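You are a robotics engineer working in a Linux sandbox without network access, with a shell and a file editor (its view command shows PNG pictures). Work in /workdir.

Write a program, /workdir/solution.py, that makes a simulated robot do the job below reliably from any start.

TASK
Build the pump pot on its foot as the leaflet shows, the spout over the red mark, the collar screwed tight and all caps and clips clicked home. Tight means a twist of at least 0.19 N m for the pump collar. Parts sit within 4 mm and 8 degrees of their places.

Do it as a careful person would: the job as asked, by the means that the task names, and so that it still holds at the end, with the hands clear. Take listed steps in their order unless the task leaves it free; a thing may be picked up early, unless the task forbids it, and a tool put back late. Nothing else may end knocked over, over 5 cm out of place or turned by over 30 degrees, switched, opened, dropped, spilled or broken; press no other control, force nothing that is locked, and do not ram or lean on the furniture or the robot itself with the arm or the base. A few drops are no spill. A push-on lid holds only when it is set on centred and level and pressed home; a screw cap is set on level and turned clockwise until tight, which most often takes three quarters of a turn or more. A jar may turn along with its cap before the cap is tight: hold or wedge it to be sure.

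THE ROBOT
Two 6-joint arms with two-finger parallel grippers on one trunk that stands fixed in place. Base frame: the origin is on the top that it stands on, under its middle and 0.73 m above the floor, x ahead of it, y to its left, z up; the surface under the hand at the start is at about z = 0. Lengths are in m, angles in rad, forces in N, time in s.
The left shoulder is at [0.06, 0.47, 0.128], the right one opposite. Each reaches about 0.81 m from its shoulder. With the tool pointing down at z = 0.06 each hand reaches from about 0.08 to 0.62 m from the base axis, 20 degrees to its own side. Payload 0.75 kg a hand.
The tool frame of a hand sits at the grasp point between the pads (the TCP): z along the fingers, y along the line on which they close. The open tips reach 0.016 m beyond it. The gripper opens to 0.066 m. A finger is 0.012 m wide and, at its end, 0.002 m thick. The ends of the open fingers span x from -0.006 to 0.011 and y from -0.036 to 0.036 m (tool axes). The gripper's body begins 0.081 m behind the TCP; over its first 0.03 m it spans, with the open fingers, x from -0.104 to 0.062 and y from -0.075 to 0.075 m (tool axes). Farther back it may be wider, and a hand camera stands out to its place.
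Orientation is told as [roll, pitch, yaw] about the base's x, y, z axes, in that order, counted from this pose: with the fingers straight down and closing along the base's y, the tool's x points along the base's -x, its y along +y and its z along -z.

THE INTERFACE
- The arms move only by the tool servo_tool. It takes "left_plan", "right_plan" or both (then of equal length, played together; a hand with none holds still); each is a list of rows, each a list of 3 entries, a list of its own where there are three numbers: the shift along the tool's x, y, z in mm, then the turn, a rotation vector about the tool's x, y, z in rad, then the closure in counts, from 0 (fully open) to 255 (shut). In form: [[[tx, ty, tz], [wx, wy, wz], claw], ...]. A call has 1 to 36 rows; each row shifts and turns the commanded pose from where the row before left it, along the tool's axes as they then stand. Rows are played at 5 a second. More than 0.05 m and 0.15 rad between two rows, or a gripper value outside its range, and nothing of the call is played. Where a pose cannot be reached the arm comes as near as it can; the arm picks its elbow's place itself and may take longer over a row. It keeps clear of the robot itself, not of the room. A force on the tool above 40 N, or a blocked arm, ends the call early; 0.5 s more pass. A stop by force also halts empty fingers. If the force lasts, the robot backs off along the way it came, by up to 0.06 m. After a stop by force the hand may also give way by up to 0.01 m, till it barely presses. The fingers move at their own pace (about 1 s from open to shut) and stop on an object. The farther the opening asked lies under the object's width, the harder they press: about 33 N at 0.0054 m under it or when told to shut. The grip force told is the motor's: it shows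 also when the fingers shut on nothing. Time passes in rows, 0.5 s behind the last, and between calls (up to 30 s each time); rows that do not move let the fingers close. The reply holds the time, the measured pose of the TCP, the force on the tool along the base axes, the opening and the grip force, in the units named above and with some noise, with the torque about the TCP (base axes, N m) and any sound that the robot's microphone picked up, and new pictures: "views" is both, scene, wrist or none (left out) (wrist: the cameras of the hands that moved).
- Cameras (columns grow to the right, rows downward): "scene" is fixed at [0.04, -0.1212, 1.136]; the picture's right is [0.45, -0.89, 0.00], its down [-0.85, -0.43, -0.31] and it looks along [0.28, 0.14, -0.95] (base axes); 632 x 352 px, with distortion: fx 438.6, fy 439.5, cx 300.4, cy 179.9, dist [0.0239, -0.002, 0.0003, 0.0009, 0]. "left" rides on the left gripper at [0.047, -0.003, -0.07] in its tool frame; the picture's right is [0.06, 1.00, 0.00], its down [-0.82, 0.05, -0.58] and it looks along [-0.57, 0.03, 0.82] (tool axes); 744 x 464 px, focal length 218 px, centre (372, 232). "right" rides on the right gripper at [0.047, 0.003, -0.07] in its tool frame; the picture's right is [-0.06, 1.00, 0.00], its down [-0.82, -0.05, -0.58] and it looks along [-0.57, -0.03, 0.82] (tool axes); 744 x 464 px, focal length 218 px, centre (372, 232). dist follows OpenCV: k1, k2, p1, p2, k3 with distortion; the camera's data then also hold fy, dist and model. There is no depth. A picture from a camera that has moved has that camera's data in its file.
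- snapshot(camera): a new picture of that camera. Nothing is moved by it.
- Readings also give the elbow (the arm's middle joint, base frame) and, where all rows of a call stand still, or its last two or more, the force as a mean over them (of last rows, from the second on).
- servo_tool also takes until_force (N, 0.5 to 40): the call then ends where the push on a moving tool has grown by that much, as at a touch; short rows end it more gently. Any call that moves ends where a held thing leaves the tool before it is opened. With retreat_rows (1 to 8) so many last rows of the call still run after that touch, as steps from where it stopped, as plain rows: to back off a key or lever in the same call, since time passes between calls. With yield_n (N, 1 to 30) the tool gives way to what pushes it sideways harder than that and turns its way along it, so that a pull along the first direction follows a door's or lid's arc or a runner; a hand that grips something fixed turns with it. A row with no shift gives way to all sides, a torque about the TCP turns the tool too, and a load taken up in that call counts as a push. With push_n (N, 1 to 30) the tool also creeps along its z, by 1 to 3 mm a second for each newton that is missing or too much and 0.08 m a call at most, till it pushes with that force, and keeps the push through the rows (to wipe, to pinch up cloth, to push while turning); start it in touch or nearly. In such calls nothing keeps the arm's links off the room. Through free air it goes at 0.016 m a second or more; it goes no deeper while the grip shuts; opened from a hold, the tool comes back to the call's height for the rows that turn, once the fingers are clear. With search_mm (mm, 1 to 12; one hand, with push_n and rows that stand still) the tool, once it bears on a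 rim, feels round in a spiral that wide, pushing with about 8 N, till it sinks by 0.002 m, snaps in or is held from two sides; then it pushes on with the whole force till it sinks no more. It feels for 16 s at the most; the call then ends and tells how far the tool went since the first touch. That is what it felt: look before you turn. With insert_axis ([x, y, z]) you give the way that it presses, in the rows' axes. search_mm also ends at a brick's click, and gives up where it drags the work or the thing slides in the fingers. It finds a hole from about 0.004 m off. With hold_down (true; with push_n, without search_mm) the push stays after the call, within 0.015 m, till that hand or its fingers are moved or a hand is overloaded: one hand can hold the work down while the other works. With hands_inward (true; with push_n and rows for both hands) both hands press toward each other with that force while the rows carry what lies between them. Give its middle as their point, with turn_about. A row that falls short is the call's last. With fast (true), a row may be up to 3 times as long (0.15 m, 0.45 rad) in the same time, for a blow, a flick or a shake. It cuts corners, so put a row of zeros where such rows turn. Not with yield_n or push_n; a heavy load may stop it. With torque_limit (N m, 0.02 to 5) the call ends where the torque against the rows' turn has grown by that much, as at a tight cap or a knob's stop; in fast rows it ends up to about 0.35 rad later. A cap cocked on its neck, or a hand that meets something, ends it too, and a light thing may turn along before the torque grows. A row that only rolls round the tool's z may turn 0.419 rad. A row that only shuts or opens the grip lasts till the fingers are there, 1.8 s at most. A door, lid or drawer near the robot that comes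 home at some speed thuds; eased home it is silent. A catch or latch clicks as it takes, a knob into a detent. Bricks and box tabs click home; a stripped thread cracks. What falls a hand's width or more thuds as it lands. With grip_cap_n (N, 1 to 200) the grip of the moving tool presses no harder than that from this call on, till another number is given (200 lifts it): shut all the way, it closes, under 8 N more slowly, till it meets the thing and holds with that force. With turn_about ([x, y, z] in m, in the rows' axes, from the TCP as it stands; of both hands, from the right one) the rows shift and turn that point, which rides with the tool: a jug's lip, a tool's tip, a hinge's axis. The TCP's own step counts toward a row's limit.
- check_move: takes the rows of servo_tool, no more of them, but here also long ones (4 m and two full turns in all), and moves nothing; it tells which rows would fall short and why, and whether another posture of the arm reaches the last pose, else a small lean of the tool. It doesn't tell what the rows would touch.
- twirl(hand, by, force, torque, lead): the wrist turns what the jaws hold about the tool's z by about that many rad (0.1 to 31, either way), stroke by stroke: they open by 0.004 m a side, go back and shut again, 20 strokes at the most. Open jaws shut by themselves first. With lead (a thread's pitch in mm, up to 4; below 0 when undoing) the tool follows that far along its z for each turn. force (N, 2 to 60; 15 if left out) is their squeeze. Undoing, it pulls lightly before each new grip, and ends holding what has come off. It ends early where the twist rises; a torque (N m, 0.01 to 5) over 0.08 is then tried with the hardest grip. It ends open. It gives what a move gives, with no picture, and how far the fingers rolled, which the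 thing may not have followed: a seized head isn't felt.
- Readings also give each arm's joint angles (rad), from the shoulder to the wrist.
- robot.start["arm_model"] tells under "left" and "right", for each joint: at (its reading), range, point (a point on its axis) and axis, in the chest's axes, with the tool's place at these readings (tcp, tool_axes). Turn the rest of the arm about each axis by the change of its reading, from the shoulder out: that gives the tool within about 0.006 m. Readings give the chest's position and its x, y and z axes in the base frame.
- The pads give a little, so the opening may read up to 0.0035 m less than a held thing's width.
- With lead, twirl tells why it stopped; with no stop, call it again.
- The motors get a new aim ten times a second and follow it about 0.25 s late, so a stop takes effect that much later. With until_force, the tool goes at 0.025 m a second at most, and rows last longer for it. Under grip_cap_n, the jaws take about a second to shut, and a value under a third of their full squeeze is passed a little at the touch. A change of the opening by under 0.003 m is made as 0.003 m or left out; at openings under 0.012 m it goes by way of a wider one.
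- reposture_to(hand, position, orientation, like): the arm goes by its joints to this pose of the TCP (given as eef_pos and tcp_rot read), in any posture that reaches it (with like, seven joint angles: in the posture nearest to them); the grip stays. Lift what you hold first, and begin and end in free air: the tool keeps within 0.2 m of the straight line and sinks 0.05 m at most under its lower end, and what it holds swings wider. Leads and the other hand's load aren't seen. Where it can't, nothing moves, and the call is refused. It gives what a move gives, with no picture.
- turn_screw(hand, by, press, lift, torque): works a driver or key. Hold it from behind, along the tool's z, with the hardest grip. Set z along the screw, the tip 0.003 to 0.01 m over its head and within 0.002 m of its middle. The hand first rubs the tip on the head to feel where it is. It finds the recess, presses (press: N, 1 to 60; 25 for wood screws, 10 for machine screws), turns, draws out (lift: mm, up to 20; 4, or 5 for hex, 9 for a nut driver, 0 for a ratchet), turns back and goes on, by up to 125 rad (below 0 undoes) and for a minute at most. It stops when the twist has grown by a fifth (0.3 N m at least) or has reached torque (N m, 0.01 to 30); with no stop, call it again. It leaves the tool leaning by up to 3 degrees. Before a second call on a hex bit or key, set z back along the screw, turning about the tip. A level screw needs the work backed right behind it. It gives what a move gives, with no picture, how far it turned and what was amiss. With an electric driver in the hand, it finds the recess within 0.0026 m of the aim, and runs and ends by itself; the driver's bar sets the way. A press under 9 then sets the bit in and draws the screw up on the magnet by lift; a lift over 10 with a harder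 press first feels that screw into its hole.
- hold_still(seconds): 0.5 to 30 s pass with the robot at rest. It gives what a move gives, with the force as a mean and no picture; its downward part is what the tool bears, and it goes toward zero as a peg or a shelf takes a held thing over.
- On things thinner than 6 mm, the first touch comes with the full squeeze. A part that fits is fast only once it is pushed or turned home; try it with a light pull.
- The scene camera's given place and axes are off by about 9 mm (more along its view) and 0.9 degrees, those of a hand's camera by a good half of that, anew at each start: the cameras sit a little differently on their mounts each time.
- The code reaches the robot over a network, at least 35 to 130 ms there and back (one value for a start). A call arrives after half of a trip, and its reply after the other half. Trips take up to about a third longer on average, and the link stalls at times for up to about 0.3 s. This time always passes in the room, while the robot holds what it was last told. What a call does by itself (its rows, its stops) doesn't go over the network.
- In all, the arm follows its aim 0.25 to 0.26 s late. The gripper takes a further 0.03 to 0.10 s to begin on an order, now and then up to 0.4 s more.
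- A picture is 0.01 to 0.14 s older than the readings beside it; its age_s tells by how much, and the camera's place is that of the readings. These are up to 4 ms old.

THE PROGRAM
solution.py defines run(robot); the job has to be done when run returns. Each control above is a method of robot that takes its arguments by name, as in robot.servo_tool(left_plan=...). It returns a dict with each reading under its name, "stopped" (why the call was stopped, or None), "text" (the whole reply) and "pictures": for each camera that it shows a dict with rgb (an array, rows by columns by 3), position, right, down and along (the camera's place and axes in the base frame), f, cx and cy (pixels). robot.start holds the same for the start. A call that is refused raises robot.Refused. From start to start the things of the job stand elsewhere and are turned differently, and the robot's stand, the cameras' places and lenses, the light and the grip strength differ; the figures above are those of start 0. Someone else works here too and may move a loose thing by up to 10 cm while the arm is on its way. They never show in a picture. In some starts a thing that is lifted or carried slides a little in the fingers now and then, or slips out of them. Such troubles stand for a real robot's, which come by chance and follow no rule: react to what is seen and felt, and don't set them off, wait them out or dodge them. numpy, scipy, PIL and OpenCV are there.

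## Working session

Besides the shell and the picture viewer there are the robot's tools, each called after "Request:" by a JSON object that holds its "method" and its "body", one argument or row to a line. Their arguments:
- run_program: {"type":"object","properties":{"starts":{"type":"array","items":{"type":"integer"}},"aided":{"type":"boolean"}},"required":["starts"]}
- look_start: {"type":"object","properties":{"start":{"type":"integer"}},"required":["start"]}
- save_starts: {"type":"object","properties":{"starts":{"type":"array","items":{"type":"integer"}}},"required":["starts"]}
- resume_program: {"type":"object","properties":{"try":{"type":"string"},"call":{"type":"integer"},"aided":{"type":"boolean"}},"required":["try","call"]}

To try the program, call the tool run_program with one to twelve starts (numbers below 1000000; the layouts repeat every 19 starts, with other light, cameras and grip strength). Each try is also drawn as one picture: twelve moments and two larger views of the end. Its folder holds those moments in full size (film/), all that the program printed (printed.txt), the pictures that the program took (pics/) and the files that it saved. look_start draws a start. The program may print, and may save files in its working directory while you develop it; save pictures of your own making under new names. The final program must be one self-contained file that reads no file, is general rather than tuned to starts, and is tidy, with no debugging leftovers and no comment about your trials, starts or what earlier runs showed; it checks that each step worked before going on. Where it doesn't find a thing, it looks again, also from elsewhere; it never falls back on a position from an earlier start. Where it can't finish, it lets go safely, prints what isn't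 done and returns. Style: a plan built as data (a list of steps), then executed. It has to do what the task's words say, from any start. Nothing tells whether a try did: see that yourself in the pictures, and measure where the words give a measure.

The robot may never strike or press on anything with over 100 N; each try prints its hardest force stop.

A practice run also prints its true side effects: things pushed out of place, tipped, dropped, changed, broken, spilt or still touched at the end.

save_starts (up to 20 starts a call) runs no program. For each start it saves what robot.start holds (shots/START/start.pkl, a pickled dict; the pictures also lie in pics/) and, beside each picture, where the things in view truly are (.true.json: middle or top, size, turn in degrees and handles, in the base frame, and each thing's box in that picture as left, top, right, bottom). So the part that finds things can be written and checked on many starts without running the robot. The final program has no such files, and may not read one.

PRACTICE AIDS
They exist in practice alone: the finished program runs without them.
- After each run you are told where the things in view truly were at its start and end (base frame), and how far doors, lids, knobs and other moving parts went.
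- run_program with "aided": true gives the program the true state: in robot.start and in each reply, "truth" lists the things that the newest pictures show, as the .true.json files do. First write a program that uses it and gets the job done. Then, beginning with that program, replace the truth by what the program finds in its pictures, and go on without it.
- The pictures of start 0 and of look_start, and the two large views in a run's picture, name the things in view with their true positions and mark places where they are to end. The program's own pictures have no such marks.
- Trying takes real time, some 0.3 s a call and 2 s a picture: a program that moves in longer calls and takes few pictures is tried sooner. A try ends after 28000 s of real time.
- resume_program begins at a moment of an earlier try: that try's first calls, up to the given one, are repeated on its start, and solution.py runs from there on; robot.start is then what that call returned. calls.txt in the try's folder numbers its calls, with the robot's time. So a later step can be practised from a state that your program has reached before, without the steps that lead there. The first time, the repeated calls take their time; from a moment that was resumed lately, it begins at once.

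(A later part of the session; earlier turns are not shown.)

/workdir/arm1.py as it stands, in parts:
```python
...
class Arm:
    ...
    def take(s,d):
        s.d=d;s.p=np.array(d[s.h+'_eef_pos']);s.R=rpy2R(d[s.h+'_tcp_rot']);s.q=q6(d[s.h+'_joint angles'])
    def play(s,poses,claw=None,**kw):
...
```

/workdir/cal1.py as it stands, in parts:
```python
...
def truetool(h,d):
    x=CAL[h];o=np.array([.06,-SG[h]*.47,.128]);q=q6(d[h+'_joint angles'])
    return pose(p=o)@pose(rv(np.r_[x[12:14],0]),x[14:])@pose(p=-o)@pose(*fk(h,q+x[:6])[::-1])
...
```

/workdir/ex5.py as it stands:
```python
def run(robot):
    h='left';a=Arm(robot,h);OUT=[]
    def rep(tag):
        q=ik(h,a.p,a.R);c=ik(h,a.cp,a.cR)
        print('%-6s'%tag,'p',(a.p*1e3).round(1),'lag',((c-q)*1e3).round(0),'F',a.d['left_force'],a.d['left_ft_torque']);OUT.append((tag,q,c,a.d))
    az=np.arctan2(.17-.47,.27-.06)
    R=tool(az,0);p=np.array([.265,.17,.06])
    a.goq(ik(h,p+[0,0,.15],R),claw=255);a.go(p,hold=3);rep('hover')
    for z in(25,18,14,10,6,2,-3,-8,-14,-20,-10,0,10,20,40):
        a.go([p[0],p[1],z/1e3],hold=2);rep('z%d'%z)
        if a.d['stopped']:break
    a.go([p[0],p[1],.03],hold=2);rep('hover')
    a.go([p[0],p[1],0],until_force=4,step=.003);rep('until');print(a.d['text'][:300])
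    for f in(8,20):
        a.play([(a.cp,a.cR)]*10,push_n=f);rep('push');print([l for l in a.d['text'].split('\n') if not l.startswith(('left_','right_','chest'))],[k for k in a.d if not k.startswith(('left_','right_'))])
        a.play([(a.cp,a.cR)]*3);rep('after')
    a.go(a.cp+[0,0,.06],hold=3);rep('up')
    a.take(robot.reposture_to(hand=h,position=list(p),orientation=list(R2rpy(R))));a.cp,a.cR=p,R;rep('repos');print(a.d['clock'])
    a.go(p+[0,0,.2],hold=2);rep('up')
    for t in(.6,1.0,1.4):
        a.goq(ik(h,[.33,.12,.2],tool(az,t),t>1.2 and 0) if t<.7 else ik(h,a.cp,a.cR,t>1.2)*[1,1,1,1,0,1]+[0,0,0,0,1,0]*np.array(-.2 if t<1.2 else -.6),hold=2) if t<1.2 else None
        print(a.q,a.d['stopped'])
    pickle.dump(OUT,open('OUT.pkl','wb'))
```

View /workdir/v/a.png

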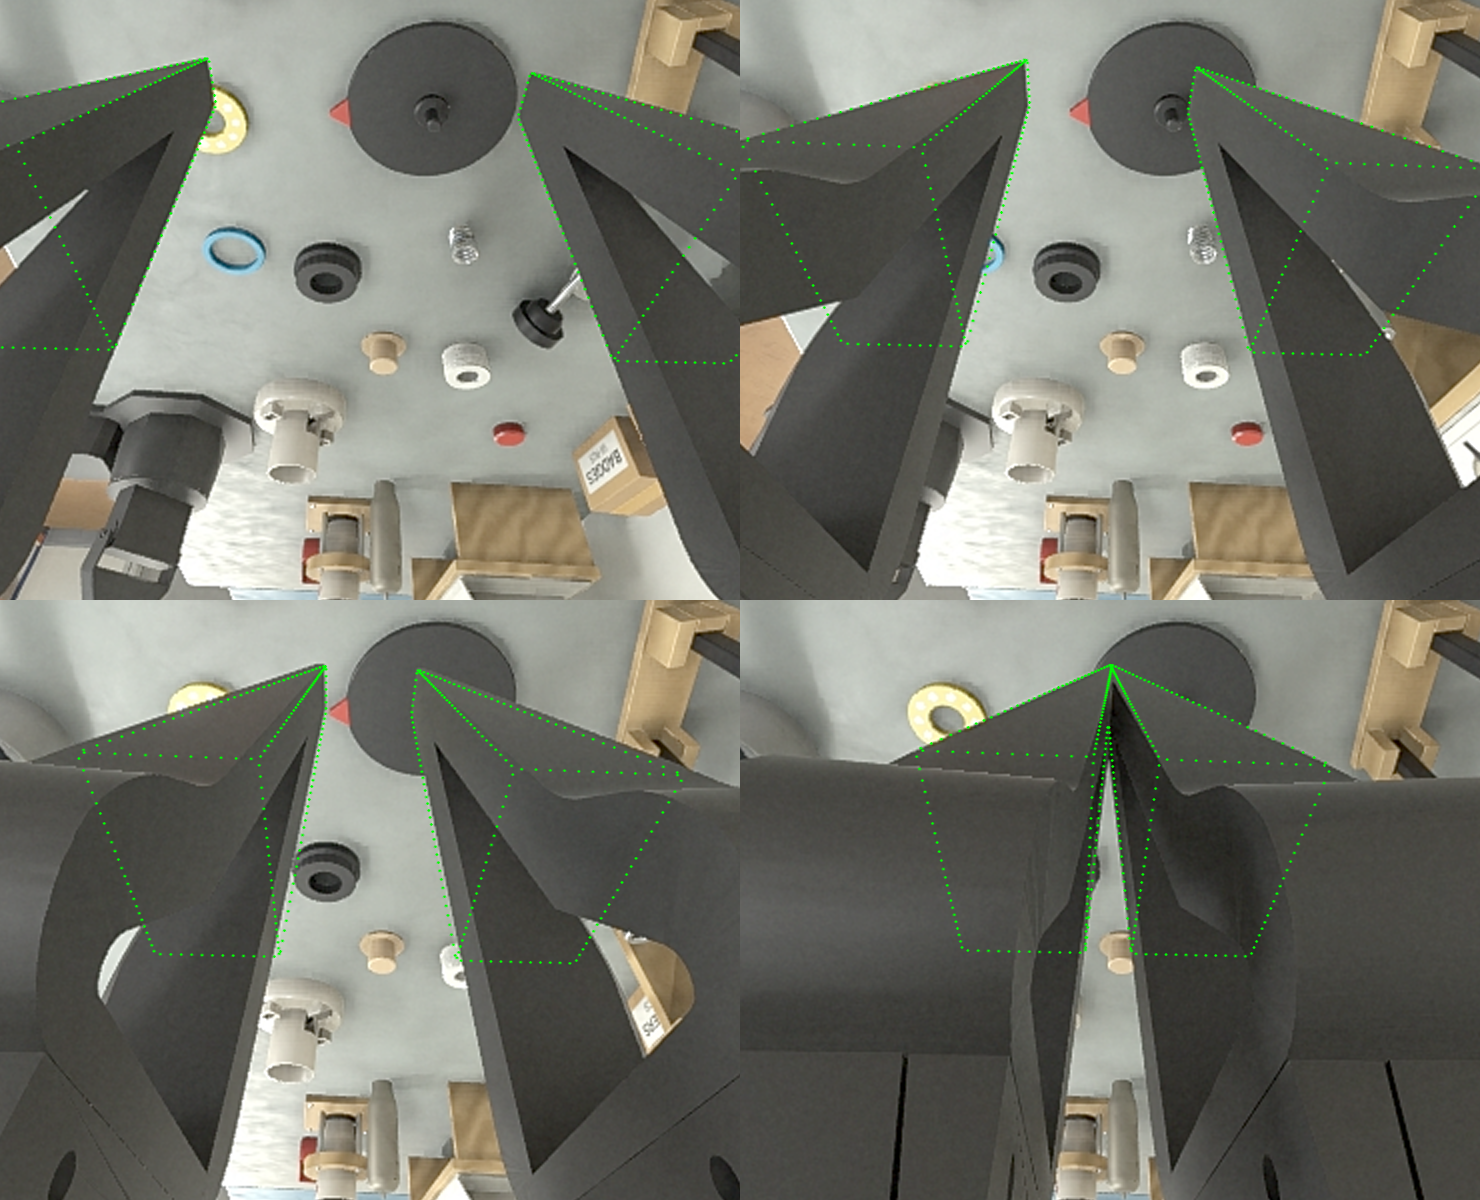

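```bash
cd /workdir && mkdir -p src
cat > src/s1_geom.py <<'E'
"""Builds the pump pot on its foot, in the order of the leaflet.

The arms first look over the table; the parts that they see also calibrate the arms and their cameras.
Then the steps of PLAN are carried out: each part is found, taken, measured in the hand, set in its place
and checked there. Poses are 4 x 4 matrices in the base frame; lengths are in m, those of shapes in mm.
"""
from dataclasses import dataclass, field

import cv2
import numpy as np
from scipy.spatial import ConvexHull
from scipy.spatial.transform import Rotation

UP = np.array([0.0, 0.0, 1.0])
X, Y, Z = 0, 1, 2
RANDOM = np.random.default_rng(0)


class Trouble(Exception):
    """Something did not go as meant."""


# ---------------------------------------------------------------- geometry

def norm(v):
    return np.sqrt((v * v).sum(-1))


def unit(v):
    return v / np.maximum(norm(v), 1e-12)[..., None]


def pose(rotation=np.eye(3), position=(0, 0, 0)):
    T = np.eye(4)
    T[:3, :3], T[:3, 3] = rotation, position
    return T


def shift(x=0.0, y=0.0, z=0.0):
    return pose(position=(x, y, z))


def turn(axis, angle):
    """The turn about one of the axes X, Y, Z; an array of angles gives an array of poses."""
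    i, j = (axis + 1) % 3, (axis + 2) % 3
    T = np.zeros(np.shape(angle) + (4, 4))
    T[..., axis, axis] = T[..., 3, 3] = 1
    T[..., i, i] = T[..., j, j] = np.cos(angle)
    T[..., j, i] = np.sin(angle)
    T[..., i, j] = -T[..., j, i]
    return T


def inv(T):
    return np.linalg.inv(T)


def apply(T, points):
    return points @ T[:3, :3].T + T[:3, 3]


def twist(x):
    """The pose of a rotation vector and a shift, given as six numbers."""
    return pose(Rotation.from_rotvec(x[:3]).as_matrix(), x[3:])


def untwist(T):
    return np.r_[Rotation.from_matrix(T[:3, :3]).as_rotvec(), T[:3, 3]]


def tilt_of(T):
    return np.arccos(np.clip(T[2, 2], -1, 1))


def yaw_of(T):
    return np.arctan2(T[1, 0] - T[0, 1], T[0, 0] + T[1, 1])


def wrap(angle):
    return (angle + np.pi) % (2 * np.pi) - np.pi


# ---------------------------------------------------------------- shapes

def box(x0, x1, y0, y1, z0, z1):
    return [(x, y, z) for x in (x0, x1) for y in (y0, y1) for z in (z0, z1)]


def prism(outline, half_width):
    return [(x, y, z) for x in (-half_width, half_width) for y, z in outline]


class Shape:
    """A profile of (r, z) points, anticlockwise, turned about z, and convex blocks given by their corners."""

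    def __init__(self, profile=(), blocks=()):
        self.profile = np.array(profile, float).reshape(-1, 2) / 1000
        self.sides = np.roll(self.profile, -1, 0) - self.profile
        self.normals = unit(self.sides[:, ::-1] * [1, -1])
        self.blocks = [np.array(corners, float) / 1000 for corners in blocks]
        self.planes, self.lines = [], []
        for corners in self.blocks:
            hull = ConvexHull(corners)
            self.planes.append(np.unique(hull.equations.round(6), axis=0))
            for face, neighbours in enumerate(hull.neighbors):
                for k, other in enumerate(neighbours):
                    n0, n1 = hull.equations[[face, other], :3]
                    if other > face and n0 @ n1 < 0.99:
                        self.lines.append((*corners[np.delete(hull.simplices[face], k)], n0, n1))
        self.points = np.vstack(self.blocks + [self.wire(0.022)])
        self.low, self.high = self.points.min(0), self.points.max(0)
        self.middle = (self.low + self.high) / 2
        self.radius = norm(self.points - self.middle).max()

    def wire(self, step):
        """Points spread over the turned surface and along the edges of the blocks."""
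        points = [np.linspace(a, b, int(norm(b - a) / step) + 2) for a, b, _, _ in self.lines]
        for start, side in zip(self.profile, self.sides):
            for r, z in np.linspace(start, start + side, int(norm(side) / step) + 1, endpoint=False):
                angles = np.linspace(0, 2 * np.pi, 4 * int(1.6 * r / step + 1.6), endpoint=False)
                points.append(np.c_[r * np.cos(angles), r * np.sin(angles), z + 0 * angles])
        return np.vstack(points)

    def distance(self, points):
        """How far the points lie outside the shape."""
        nearest = np.full(len(points), np.inf)
        if len(self.profile):
            r = np.hypot(points[:, :1], points[:, 1:2]) - self.profile[:, 0]
            z = points[:, 2:] - self.profile[:, 1]
            dr, dz = self.sides.T
            along = np.clip((r * dr + z * dz) / (dr * dr + dz * dz), 0, 1)
            crossed = ((z < 0) != (z < dz)) & ((r * dz < z * dr) == (dz > 0))
            nearest = np.hypot(r - along * dr, z - along * dz).min(1) * (1 - 2 * (crossed.sum(1) % 2))
        for planes in self.planes:
            beyond = points @ planes[:, :3].T + planes[:, 3]
            nearest = np.minimum(nearest, beyond.max(1))
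        return nearest

    def hides(self, eye, points):
        """Which of the points the shape hides from the eye."""
        rays = points - eye
        hidden = np.zeros(len(points), bool)
        if len(self.profile):
            a, b = self.normals.T
            c = (self.normals * self.profile).sum(1) - b * eye[2]
            e = b * rays[:, 2:]
            square = a * a * (rays[:, :2] ** 2).sum(1)[:, None] - e * e
            square = np.where(abs(square) < 1e-16, 1e-16, square)
            linear = a * a * (rays[:, :2] @ eye[:2])[:, None] + c * e
            root = linear ** 2 - square * (a * a * (eye[:2] @ eye[:2]) - c * c)
            for sign in (-1, 1):
                t = (sign * np.sqrt(np.maximum(root, 0)) - linear) / square
                r = np.hypot(eye[0] + t * rays[:, :1], eye[1] + t * rays[:, 1:2]) - self.profile[:, 0]
                z = eye[2] + t * rays[:, 2:] - self.profile[:, 1]
                along = (r * self.sides[:, 0] + z * self.sides[:, 1]) / (self.sides ** 2).sum(1)
                on_side = (root > -1e-16) & (along >= 0) & (along <= 1) & (abs(r * a + z * b) < 1e-5)
                hidden |= (on_side & (t > 0) & (t < 1)).any(1)
        for planes in self.planes:
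            slope = rays @ planes[:, :3].T
            t = -(planes[:, :3] @ eye + planes[:, 3]) / np.where(abs(slope) < 1e-12, 1e-12, slope)
            hidden |= np.where(slope < 0, t, 0).max(1, initial=0) < np.where(slope >= 0, t, 1).min(1, initial=1)
        return hidden

    def edges(self, eye, step):
        """Points on the edges that the eye sees, their tangents and normals, and which lie on the outline."""
        found = []

        def add(points, *vectors):
            found.append([points] + [np.broadcast_to(v, points.shape) for v in vectors])

        def shares(length):
            count = int(length / step + 0.6)
            return (np.arange(count)[:, None] + 0.5) / max(count, 1)

        away, bearing = np.hypot(eye[0], eye[1]), np.arctan2(eye[1], eye[0])
        for i, (r, z) in enumerate(self.profile):
            n0, n1, side = self.normals[i - 1], self.normals[i], self.sides[i]
            if r > 0:
                angles = bearing + np.linspace(0, 2 * np.pi, int(2 * np.pi * r / step) + 6, endpoint=False)
                out = np.c_[np.cos(angles), np.sin(angles), 0 * angles]
                add(out * r + UP * z, out[:, [1, 0, 2]] * [-1, 1, 0], out * n0[0] + UP * n0[1],
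                    out * n1[0] + UP * n1[1])
            grazing = n1[0] * r - n1[1] * (eye[2] - z)
            if abs(grazing) < abs(n1[0]) * away and r + side[0] / 2 > 0:
                line = self.profile[i] + shares(norm(side)) * side
                for sign in (-1, 1):
                    angle = bearing + sign * np.arccos(grazing / n1[0] / away)
                    out = np.array([np.cos(angle), np.sin(angle), 0])
                    normal, lean = out * n1[0] + UP * n1[1], unit(eye - out * r - UP * z) * 0.3
                    add(line[:, :1] * out + line[:, 1:] * UP, unit(out * side[0] + UP * side[1]),
                        normal + lean, normal - lean)
        for a, b, n0, n1 in self.lines:
            add(a + shares(norm(b - a)) * (b - a), unit(b - a), n0, n1)
        points, tangents, n0, n1 = (np.concatenate(column) for column in zip(*found))
        facing0, facing1 = ((n * (eye - points)).sum(1) > 0 for n in (n0, n1))
        normals, outline = unit(n0 + n1), facing0 != facing1
        keep = outline | (facing0 & ((n0 * n1).sum(1) < 0.85))
        keep[keep] = ~self.hides(eye, points[keep] + normals[keep] * 2e-4)
        return points[keep], tangents[keep], normals[keep], outline[keep]
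E
cat > src/s2_parts.py <<'E'


# ---------------------------------------------------------------- the parts

PAD = np.array([0.003, 0.0, 0.012])     # the point of the tool, just behind the fingertips, that a pinch is made at
FULL_OPEN = 0.0659


@dataclass
class Part:
    """A thing on the table. It stands on z = 0 of its own frame as it will stand in the pot."""
    shape: Shape
    colour: str
    pinches: tuple = ()     # (pose in the part with y along the closing line, width, pitches about that line)
    spins: int = 24         # in how many directions about its z it can be pinched
    keyed: bool = False     # whether its turn about z matters in the pot
    squeeze: float = 200.0

    def __post_init__(self):
        spun = turn(Z, np.arange(self.spins) * 2 * np.pi / self.spins)
        kinds = [(at, width, pitch) for at, width, pitches in self.pinches for pitch in np.radians(pitches)]
        self.grasps = np.array([spun @ at @ turn(Y, np.pi + pitch) @ shift(*-PAD) for at, _, pitch in kinds])
        self.widths = np.array([width for _, width, _ in kinds])
        self.pitches = np.array([pitch for _, _, pitch in kinds])


def across(z, diameter, most=45):
    return [(shift(z=z / 1000), diameter / 1000, range(-most, most + 1, 15))]


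def by_wall(z, radius, most=45):
    return [(shift(0, side * radius / 1000, z / 1000), 0.003, range(-most, most + 1, 15)) for side in (-1, 1)]


def hoop(inner, outer, height):
    return [(inner, 0), (outer, 0), (outer, height - 0.9), (outer - 0.7, height), (inner, height)]


def mirrored(*blocks):
    return [[(side * x, y, z) for x, y, z in block] for block in blocks for side in (-1, 1)]


FOOT = Shape([(0, 0), (60, 0), (60, 6.5), (59.2, 7.6), (12, 7.6), (12, 13), (10.5, 14.5), (4.9, 14.5), (4.9, 29.7),
              (3.5, 31.5), (0, 31.5)], [[(x, y, z) for x, y in ((-11, -58), (11, -58), (0, -72)) for z in (0, 8)]])
PAN = Shape([(5.5, 0), (57.5, 0), (57.5, 27.2), (56, 27.2), (54.7, 25.9), (54.7, 3), (5.5, 3)])
LINER = Shape([(0, 0), (20.9, 0), (32.6, 8.4), (40.9, 17.6), (43.8, 29.4), (43.8, 85), (40.9, 97.6), (33.8, 107.6),
               (21, 112.4), (21, 132.5), (17.1, 132.5), (17.1, 107.6), (0, 107.6)])
SHOULDER = Shape([(55, 0), (58, 0), (58, 19.3), (56.4, 22.5), (28.2, 22.5), (28.2, 82.2), (25.9, 82.2), (25.9, 22.5),
                  (21.2, 22.5), (21.2, 19.5), (55, 19.5)],
                 mirrored(box(7.8, 10.7, -52.4, -31.1, 22.5, 31.2), box(35.7, 39, -10.5, 10.5, 22.5, 34.8),
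                          box(49.1, 52.4, -10.5, 10.5, 22.5, 34.8), box(39, 49.1, 7.8, 10.5, 22.5, 34.8),
                          box(39, 49.1, -10.5, -7.8, 22.5, 34.8)))
RISER = Shape([(0, 0), (4, 0), (4, 104.7), (12.7, 104.7), (16, 108.1), (16, 119.1), (23.3, 119.1), (23.3, 132.2),
               (22.4, 133), (0, 133)])
SPOUT = Shape(blocks=[prism([(26.7, 0), (26.7, 18.5), (-12, 18.5), (-26.7, 7.1), (-26.7, 0)], 6.7)])
BELLOWS = Shape([(11.9, 0), (23, 0), (24.5, 1.5), (24.5, 25.5), (23.6, 27.7), (13.4, 27.7), (11.9, 26)])
PLATE = Shape([(0, 0), (24.7, 0), (24.7, 3.7), (15, 3.7), (15, 26.1), (13.5, 27.7), (0, 27.7)])
COLLAR = Shape([(29, 0), (31.9, 0), (31.9, 8.7), (27.9, 11.2), (27.9, 21.3), (15.6, 21.3), (15.6, 19), (26, 19),
                (29, 9)])
PRESS_CAP = Shape([(0, 0), (20.9, 0), (20.9, 11.4), (18.4, 13.7), (0, 13.7)])
HANDLE = Shape(blocks=mirrored(box(39.4, 48.9, -6.1, 6.1, 0, 115.6))
               + [prism([(-6.1, 115.6), (6.1, 115.6), (6.1, 126), (4.1, 128), (-4.1, 128), (-6.1, 126)], 48.9)])
HOLDER = Shape(blocks=[box(-57.9, 57.9, -19.8, 19.8, 0, 7)]
               + mirrored(box(30.3, 57.9, 8.3, 17.7, 7, 33), box(30.3, 57.9, -17.7, -8.3, 7, 33)))
STAND = Shape([(0, 0), (35.6, 0), (35.6, 7.5), (34.6, 8.5), (11, 8.5), (11, 68.3), (10, 69.3), (6.6, 69.3),
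               (4.6, 67.3), (4.6, 8.5), (0, 8.5)])

SPOUT_PINCHES = [(shift(0, y, 0.0145) @ turn(Z, side * np.pi / 2), 0.0134, range(-45, 46, 15))
                 for y in (0.0, -0.008) for side in (-1, 1)]
SPOUT_PINCHES += [(shift(0, 0, 0.005) @ turn(Z, half), 0.0534, range(-75, 76, 5)) for half in (0, np.pi)]

PARTS = {
    "foot": Part(FOOT, "black", keyed=True),
    "ball ring": Part(Shape(hoop(12.6, 28, 7.4)), "yellow", across(6.5, 56, 30)),
    "bottom pan": Part(PAN, "cream", by_wall(14, 56.1, 30)),
    "pivot cap": Part(Shape(hoop(0, 8.9, 15.2)), "gold", across(9, 18)),
    "liner seat": Part(Shape([(9.7, 0), (29, 0), (29, 22.2), (9.7, 17.2)]), "orange", across(14, 58)),
    "glass liner": Part(LINER, "metal", across(121, 42)),
    "steel jacket": Part(Shape([(53, 0), (54, 0), (54, 130), (53, 130)]), "metal", by_wall(114, 53.5, 60)),
    "trim band": Part(Shape(hoop(55, 58.2, 15.5)), "red", by_wall(12.5, 56.6, 30)),
    "neck seal": Part(Shape(hoop(22.4, 27.6, 7.8)), "blue", across(6.5, 55.2, 30), squeeze=4),
    "shoulder": Part(SHOULDER, "cream", across(66, 56.4), keyed=True),
    "riser tube": Part(RISER, "black", across(127, 46.6, 90)),
    "spout": Part(SPOUT, "black", SPOUT_PINCHES, spins=1, keyed=True),
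    "bellows": Part(BELLOWS, "white", across(23, 49), squeeze=6),
    "spring": Part(Shape(hoop(9, 11, 27)), "metal", across(21, 22), squeeze=10),
    "push plate": Part(PLATE, "tan", across(20, 30)),
    "collar": Part(COLLAR, "black", across(16.5, 56, 30)),
    "press cap": Part(PRESS_CAP, "red", across(7.5, 41.8)),
    "handle": Part(HANDLE, "black", across(121, 12.2, 60), spins=2),
    "handle holder": Part(HOLDER, "tan", keyed=True),
    "riser stand": Part(STAND, "metal"),
}
E
cat > src/s3_see.py <<'E'


# ---------------------------------------------------------------- pictures

def fingertips(width):
    """The front half of the two fingers, in the tool's frame."""
    half = width * 500
    return Shape(blocks=[[(x, side * half, 16) for x in (-2.1, 8.3)]
                         + [(x, side * (half + y), -32) for x in (-16.6, 17.9) for y in (3.4, 21)] for side in (-1, 1)])


def finger_backs(width):
    half = width * 500
    return Shape(blocks=[[(x, side * (half + y), z) for z, xs, ys in ((-30, (-17, 18), (2.5, 22)),
                                                                      (-52, (-28, 29), (4.5, 29)),
                                                                      (-62, (-28, 29), (5, 29)))
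                          for x in xs for y in ys] for side in (-1, 1)])


class View:
    """A picture, the pose T of its camera, and the pixels that the robot itself leaves free."""

    def __init__(self, picture):
        rgb, self.f = picture["rgb"], picture["f"]
        self.centre = np.array([picture["cx"], picture["cy"]]) - 0.5
        if "dist" in picture:
            given, wanted = (np.array([[self.f, 0, self.centre[0]], [0, fy, self.centre[1]], [0, 0, 1]])
                             for fy in (picture["fy"], self.f))
            rgb = cv2.undistort(rgb, given, np.array(picture["dist"]), None, wanted)
        self.rgb = rgb
        axes = np.c_[picture["right"], picture["down"], picture["along"]]
        self.T = self.told = pose(Rotation.from_matrix(axes).as_matrix(), picture["position"])
        self.free = np.zeros(rgb.shape[:2], np.uint8)
        self.free[4:-4, 4:-4] = 1
        self.own = []       # (shape, pose) of the fingers next to the camera

    def pixels(self, local):
        return local[..., :2] / np.maximum(local[..., 2:], 1e-3) * self.f + self.centre

    def project(self, points):
        return self.pixels(apply(inv(self.T), points))

    def mask(self, points):
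        """Takes the convex hull of the points out of the free pixels."""
        local = apply(inv(self.T), points)
        if (local[:, 2] > 0.004).sum() > 2:
            corners = np.clip(self.pixels(local[local[:, 2] > 0.004]), -3e4, 3e4).astype(np.int32)
            cv2.fillConvexPoly(self.free, cv2.convexHull(corners), 0)

    def sees(self, uv):
        rows, columns = self.free.shape
        return self.free[np.clip(uv[..., 1] + 0.5, 0, rows - 1).astype(int),
                         np.clip(uv[..., 0] + 0.5, 0, columns - 1).astype(int)] > 0

    def outline(self, shape, T, others=(), spacing=3.0):
        """Where the edges of a shape at T show: points in the base frame, their pixels and normals there."""
        M = inv(self.T) @ T
        eye = inv(M)[:3, 3]
        step = spacing * max(norm(eye - shape.middle), 0.06) / self.f
        points, tangents, normals, rim = shape.edges(eye, step)
        local = apply(M, points)
        uv = self.pixels(local)
        keep = (local[:, 2] > 0.01) & self.sees(uv)
        middle = apply(T, shape.middle) - self.T[:3, 3]
        for other, at in list(others) + self.own:
            there = apply(at, other.middle) - self.T[:3, 3]
            nearest = middle * np.clip(there @ middle / (middle @ middle), 0, 1)
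            if keep.any() and norm(there - nearest) < other.radius + shape.radius:
                into = inv(at) @ T
                keep[keep] = ~other.hides(apply(into, eye), apply(into, points[keep] + normals[keep] * 5e-4))
        points, tangents, normals, rim, local, uv = (a[keep] for a in (points, tangents, normals, rim, local, uv))
        across_edge = unit(self.pixels(local + tangents @ M[:3, :3].T * 1e-4) - uv)[:, ::-1] * [1, -1]
        outward = self.pixels(local + normals @ M[:3, :3].T * 1e-4) - uv
        across_edge *= np.where((outward * across_edge).sum(1) < 0, -1, 1)[:, None]
        return apply(T, points), uv, across_edge, rim

    def sample(self, image, uv):
        flat = uv.reshape(len(uv), -1, 2).astype(np.float32)
        values = cv2.remap(image, flat, None, cv2.INTER_CUBIC, borderMode=cv2.BORDER_REPLICATE)
        return values.reshape(uv.shape[:-1] + image.shape[2:])

    def steps(self, uv, normals, reach):
        """The steps in colour along each normal, every half pixel out to the reach: offsets and strengths."""
        d = np.arange(-reach - 1.25, reach + 1.3, 0.5)
        beside = np.array([-1.3, 0, 1.3])[:, None] * (normals[:, ::-1] * [1, -1])[:, None, None]
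        colours = self.sample(self.rgb.astype(np.float32),
                              uv[:, None, None] + d[:, None, None] * normals[:, None, None] + beside).mean(2)
        rise = norm(colours[:, 3:] - colours[:, :-3])
        before, here, after = rise[:, :-2], rise[:, 1:-1], rise[:, 2:]
        peak = (here > before) & (here >= after)
        offsets = d[1:-4] + 0.75 + 0.25 * peak * (before - after) / np.minimum(before - 2 * here + after, -1e-6)
        contrast = here / (6 + 0.1 * colours.mean(2)[:, 2:-3])
        return offsets, peak * contrast ** 2 / (1 + contrast ** 2)

    def gradients(self, points, normals):
        """How many pixels each edge point moves along its normal for a shift of 1 m along each base axis."""
        local = apply(inv(self.T), points)
        slope = np.c_[normals, -(normals * local[:, :2]).sum(1) / local[:, 2]] * self.f / local[:, 2:]
        return slope @ self.T[:3, :3].T


def nearest_steps(offsets, strengths, blur):
    """For every place along each normal: the step that draws an edge there most, and its strength."""
    count = offsets.shape[1]
    best, drawn, strength = np.zeros(offsets.shape), offsets.copy(), np.zeros(offsets.shape)
    for k in range(-min(int(5 * blur), count - 1), min(int(5 * blur), count - 1) + 1):
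        here, there = np.s_[:, max(-k, 0):count - max(k, 0)], np.s_[:, max(k, 0):count + min(k, 0)]
        pull = strengths[there] * np.exp(-0.5 * (k / 2 / blur) ** 2)
        wins = pull > best[here]
        for table, value in ((best, pull), (drawn, offsets[there]), (strength, strengths[there])):
            np.copyto(table[here], value, where=wins)
    return drawn, strength


@dataclass
class Fit:
    T: np.ndarray
    match: float = 0.0      # the share of the edges that the pictures bear out
    count: int = 0          # how many edge points were in view


def fit(shape, T, views, spread, frame=None, others=()):
    """Moves a shape from T till its edges lie on those of the pictures.

    The spread says how far it may be off: three turns and three shifts in the given frame, or in the base's axes
    about its middle. Many guesses are drawn to the edges together, and the best one is kept.
    """
    frame = pose(position=apply(T, shape.middle)) if frame is None else frame
    spread, state, result = np.array(spread, float), np.zeros(6), Fit(T)
    for guesses, scatter, farthest in ((150, 1.0, 36), (40, 0.3, 10), (1, 0.0, 4), (1, 0.0, 3)):
        moved = frame @ twist(state * spread)
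        seen = [(view, *view.outline(shape, moved @ inv(frame) @ T, others, 4.5 if guesses > 1 else 3.0)[:3])
                for view in views]
        seen = [entry for entry in seen if len(entry[1]) > 3]
        if not seen:
            return Fit(T)
        slopes = np.vstack([view.gradients(points, normals) for view, points, _, normals in seen]) @ frame[:3, :3]
        levers = (np.vstack([entry[1] for entry in seen]) - moved[:3, 3]) @ frame[:3, :3]
        J = np.c_[np.cross(levers, slopes), slopes] * spread
        reach = int(np.clip(2.5 * scatter * np.percentile(norm(J), 90) + 3, 3, farthest))
        offsets, strengths = map(np.vstack, zip(*(view.steps(uv, n, reach) for view, _, uv, n in seen)))
        trust = min(1.0, 60 / len(J))
        tried = RANDOM.normal(0, scatter, (guesses, 6))
        tried[0] = 0
        products, rows = (J[:, :, None] * J[:, None]).reshape(-1, 36), np.arange(len(J))
        for blur in (min(reach / 4, 4.0), min(reach / 5, 2.2), 1.2 if guesses > 1 else 0.8):
            drawn, strength = nearest_steps(offsets, strengths, blur)
            for _ in range(3):
                at = tried @ J.T
                column = np.clip(2 * (at + reach) + 0.5, 0, 4 * reach).astype(int)
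                miss = drawn[rows, column] - at
                weight = strength[rows, column] * np.exp(-0.5 * (miss / blur) ** 2)
                score = weight.sum(1) * trust - 0.5 * ((state + tried) ** 2).sum(1)
                gain = trust * 2 / blur ** 2
                tried = tried + np.linalg.solve((weight @ products).reshape(-1, 6, 6) * gain + np.eye(6),
                                                ((weight * miss) @ J * gain - state - tried)[..., None])[..., 0]
        state = state + tried[score.argmax()]
        result = Fit(frame @ twist(state * spread) @ inv(frame) @ T, weight[score.argmax()].mean(), len(J))
    return result
E
cat > src/s4_arm.py <<'E'


# ---------------------------------------------------------------- the arms

UPPER_ARM, UPPER_BEND, FOREARM, HAND = np.hypot(0.3, 0.06), np.arctan2(0.06, 0.3), 0.3, 0.2
JOINT_LOW = np.array([-2.9, -1.7, 0.42, -2.9, -1.72, -2.93])
JOINT_HIGH = np.array([2.9, 1.15, 3.0, 2.9, 2.08, 2.93])
STIFFNESS = np.array([170.0, 230.0, 300.0, 60.0, 80.0, 20.0])                       # N m / rad
FRICTION_LAG = np.array([[-3, -24, -6, -5, -4, -3], [2, 9, 6, 6, 3, 3]]) / 1000     # going down, going up
NEAR_ENOUGH = np.array([0.7, 2.0, 1.2, 2.0, 1.5, 4.0]) / 1000
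ROLL_PITCH_YAW_ZERO = np.diag([-1.0, 1.0, -1.0])
SPHERE = unit(np.array([p for p in np.ndindex(3, 3, 3) if p != (1, 1, 1)]) - 1.0)


def hand_balls(width):
    """Balls (x, y, z, radius) that fill the hand, with the room that each piece of it is to be given."""
    balls = [(x, y, -0.096, 0.024) for x in (-0.016, 0.016) for y in np.linspace(-0.06, 0.06, 5)]
    balls += [(0.054, 0, -0.078, 0.02), (-0.082, 0, -0.108, 0.037), (-0.045, 0, -0.12, 0.028),
              (0, 0, -0.125, 0.04), (0, 0, -0.165, 0.047), (0, 0, -0.2, 0.047)]
    for back in (0.002, 0.007, 0.014, 0.024, 0.038, 0.054, 0.07, 0.083):
        inner, outer = 0.07 * back, min(0.44 * back + 0.0005, 0.028)
        radius = (outer - inner) / 2
        low, high = max(-0.0021 - 0.36 * back, -0.029), min(0.0083 + 0.24 * back, 0.026)
        balls += [(x, side * (width / 2 + inner + radius), 0.016 - back, radius + 0.03 * back)
                  for side in (-1, 1) for x in np.linspace(low + radius, high - radius, 3)]
    return np.array(balls)


class Arm:
    """One arm. Its joint angles q are those that it reads; poses are true ones, by way of the calibration."""

    def __init__(self, robot, side):
        self.robot, self.side = robot, side
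        self.sign = -1 if side == "left" else 1
        self.shoulder = np.array([0.06, -0.47 * self.sign, 0.128])
        self.home = np.array([0.0, -0.35, 1.75, 0.0, 1.55, 0.0])
        self.errors = np.zeros(17)      # joint offsets, tilt and shift of the base, turn and shift of the camera
        self.mount = None               # the camera in the tool's frame, as the robot tells it
        self.lag = FRICTION_LAG.copy()
        self.read(robot.start)
        self.aim, self.claw, self.squeeze = self.q.copy(), 0, 200.0
        self.sounds = []

    # ---- kinematics

    def links(self, q):
        """The poses of upper arm, forearm and tool of an arm without errors."""
        q = np.moveaxis(q, -1, 0)
        upper = shift(*self.shoulder) @ turn(Z, self.sign * q[0]) @ turn(Y, q[1])
        fore = upper @ shift(0.06, 0, 0.3) @ turn(Y, q[2])
        wrist = turn(Z, self.sign * q[3]) @ turn(Y, q[4]) @ turn(Z, self.sign * q[5])
        return upper, fore, fore @ shift(z=FOREARM) @ wrist @ shift(z=HAND)

    def solve(self, T, near):
        """The joint angles of an arm without errors, the wrist folded like those near; NaN where out of reach."""
        wrist = T[..., :3, 3] - T[..., :3, 2] * HAND - self.shoulder
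        heading = np.arctan2(wrist[..., 1], wrist[..., 0])
        cosine = ((wrist ** 2).sum(-1) - UPPER_ARM ** 2 - FOREARM ** 2) / (2 * UPPER_ARM * FOREARM)
        bend = np.arccos(np.clip(cosine, -1, 1))
        lean = (np.arctan2(norm(wrist[..., :2]), wrist[..., 2])
                - np.arctan2(FOREARM * np.sin(bend), UPPER_ARM + FOREARM * np.cos(bend)))
        M = turn(Y, -lean - bend) @ turn(Z, -heading) @ T
        roll = self.sign * np.arctan2(M[..., 1, 2], M[..., 0, 2])
        spin = self.sign * np.arctan2(M[..., 2, 1], -M[..., 2, 0])
        folded = np.cos(roll - near[..., 3]) < 0
        q = np.stack([self.sign * heading, lean - UPPER_BEND, bend + UPPER_BEND, wrap(roll + np.pi * folded),
                      np.arccos(np.clip(M[..., 2, 2], -1, 1)) * (1 - 2 * folded), wrap(spin + np.pi * folded)], -1)
        return np.where((abs(cosine) < 1)[..., None], q, np.nan)

    def base(self, errors):
        return shift(*self.shoulder) @ twist(np.r_[errors[6:8], 0, errors[8:11]]) @ shift(*-self.shoulder)

    def tool(self, q=None, errors=None):
        q, errors = self.q if q is None else q, self.errors if errors is None else errors
        return self.base(errors) @ self.links(q + errors[:6])[2]

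    def lens(self, errors=None):
        """The camera in the tool's frame."""
        return self.mount @ twist((self.errors if errors is None else errors)[11:])

    def joints(self, T, near=np.zeros(6)):
        """The joint angles that bring the tool to T; NaN where there are none."""
        q = self.solve(inv(self.base(self.errors)) @ T, near) - self.errors[:6]
        return np.where(((q > JOINT_LOW) & (q < JOINT_HIGH)).all(-1)[..., None], q, np.nan)

    def balls(self, q, in_hand):
        """The middles and radii of balls that fill the arm and those given in the tool's frame."""
        upper, fore, tool = (self.base(self.errors) @ link for link in self.links(q + self.errors[:6]))
        on_upper = np.array([(0, 0, 0.12, 0.05), (0, 0, 0.19, 0.045), (0, 0, 0.25, 0.045), (0, 0, 0.3, 0.05)])
        on_fore = np.c_[np.zeros((6, 2)), np.linspace(0, 0.25, 6), (0.06, 0.05, 0.04, 0.04, 0.045, 0.045)]
        sets = ((upper, on_upper), (fore, on_fore), (tool, in_hand))
        middles = [balls[:, :3] @ np.swapaxes(T[..., :3, :3], -1, -2) + T[..., None, :3, 3] for T, balls in sets]
        return np.concatenate(middles, -2), np.concatenate([balls[:, 3] for _, balls in sets])

    def give(self, point, wrench):
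        """How far the aim has to lie beyond the joints for the tool to exert a torque and force at a point."""
        T = self.tool()
        motions = [untwist(shift(*-point) @ self.tool(self.q + step) @ inv(T) @ shift(*point)) / 1e-4
                   for step in np.eye(6) * 1e-4]
        return np.array(motions) @ wrench / STIFFNESS

    # ---- motion

    def read(self, reply):
        rotation = Rotation.from_euler("xyz", reply[self.side + "_tcp_rot"]).as_matrix() @ ROLL_PITCH_YAW_ZERO
        coarse = np.array(reply[self.side + "_joint angles"])[[0, 1, 3, 4, 5, 6]]
        fine = self.solve(pose(rotation, reply[self.side + "_eef_pos"]), coarse)
        self.q = fine if abs(fine - coarse).max() < 0.03 else coarse
        self.width = reply[self.side + "_width"]
        self.force = np.array(reply[self.side + "_force"])
        self.torque = np.array(reply[self.side + "_ft_torque"])

    def play(self, aims, **options):
        """Sends the motors through a list of joint aims, one row each unless they lie too far apart."""
        poses, last = [self.links(self.aim)[2]], self.aim
        for aim in aims:
            step = abs(aim - last)
            count = int(max(step.sum() / 0.14, step @ [0.8, 0.8, 0.5, 0.2, 0.2, 0] / 0.048)) + 1
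            if count > 1 and (abs(untwist(inv(poses[-1]) @ self.links(aim)[2])) < [0.08] * 3 + [0.028] * 3).all():
                count = 1
            poses.extend(self.links(np.linspace(last, aim, count + 1)[1:])[2])
            last = aim
        moves = [untwist(inv(a) @ b) for a, b in zip(poses, poses[1:])]
        rows = [[(move[3:] * 1000).tolist(), move[:3].tolist(), self.claw] for move in moves]
        for first in range(0, len(rows), 36):
            reply = self.robot.servo_tool(**{self.side + "_plan": rows[first:first + 36]}, **options)
            self.read(reply)
            self.sounds += [line for line in reply["text"].lower().splitlines() if "click" in line]
            if reply["stopped"]:
                self.aim = self.q.copy()
                raise Trouble(f"the {self.side} arm was stopped: {reply['stopped']}")
        self.aim = last

    def travel(self, waypoints, pace=1.0):
        """Goes through joint angles, gently at both ends, leading each joint by the lag of its friction."""
        path = np.vstack([np.linspace(a, b, 21)[:-1] for a, b in zip([self.q] + waypoints, waypoints)] + waypoints[-1:])
        tools = self.links(path)[2]
        effort = np.maximum(norm(np.diff(tools[:, :3, 3], axis=0)) / 0.04, norm(np.diff(path, axis=0)) / 0.13) / pace
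        done = np.r_[0, np.cumsum(effort + 1e-9)]
        count = int(done[-1] + min(done[-1] * 2, 3)) + 1
        speed = np.minimum(np.minimum(np.arange(count) + 1, np.arange(count, 0, -1) * 0.7), 3)
        marks = np.cumsum(speed) / speed.sum() * done[-1]
        qs = np.array([np.interp(marks, done, column) for column in path.T]).T
        lead, aims = self.aim - self.q, []
        for before, q in zip(np.vstack([self.q, qs]), qs):
            lead = np.where(abs(q - before) > NEAR_ENOUGH / count, np.where(q > before, self.lag[1], self.lag[0]), lead)
            aims.append(q + lead)
        self.play(aims)

    def reach(self, T):
        q = self.joints(T, self.q)
        if np.isnan(q).any():
            raise Trouble(f"the {self.side} arm cannot reach that far")
        return q

    def glide(self, T, pace=0.5):
        """Moves the tool to T along a straight line."""
        start = self.tool()
        move = untwist(inv(start) @ T)
        count = int(max(norm(move[3:]) / 0.015, norm(move[:3]) / 0.1)) + 1
        qs = [self.reach(start @ twist(move * (k + 1) / count)) for k in range(count)]
        if abs(np.diff([self.q] + qs, axis=0)).max() > 0.8:
            raise Trouble(f"the {self.side} wrist would have to swing round")
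        self.travel(qs, pace)

    def nudge(self, T):
        """One small step toward T that learns how far the joints lag."""
        wanted = self.reach(T)
        moving, way = abs(wanted - self.q) > NEAR_ENOUGH, (wanted > self.q).astype(int)
        self.play([np.where(moving, wanted + self.lag[way, range(6)], self.aim)])
        self.lag[way, range(6)] += np.where(moving, 0.45 * np.clip(wanted - self.q, -0.006, 0.006), 0)

    def settle(self, T, point=PAD, within=0.0005, tries=8):
        """Nudges till a point of the tool lies where it does at T."""
        for attempt in range(tries):
            now = self.tool()
            miss = apply(T, point) - apply(now, point)
            if max(norm(miss * [1, 1, 0.4]), 0.06 * norm(untwist(inv(now) @ T)[:3])) < within * (1 + attempt / 8):
                break
            self.nudge(T)

    def jaws(self, width, squeeze=None):
        self.claw = int(np.clip(round(255 * (1 - width / FULL_OPEN)), 0, 255))
        self.squeeze = self.squeeze if squeeze is None else squeeze
        self.play([self.aim] * (1 if width > 0 or self.squeeze > 100 else 5), grip_cap_n=self.squeeze)
E
```

```text
(no output)
```

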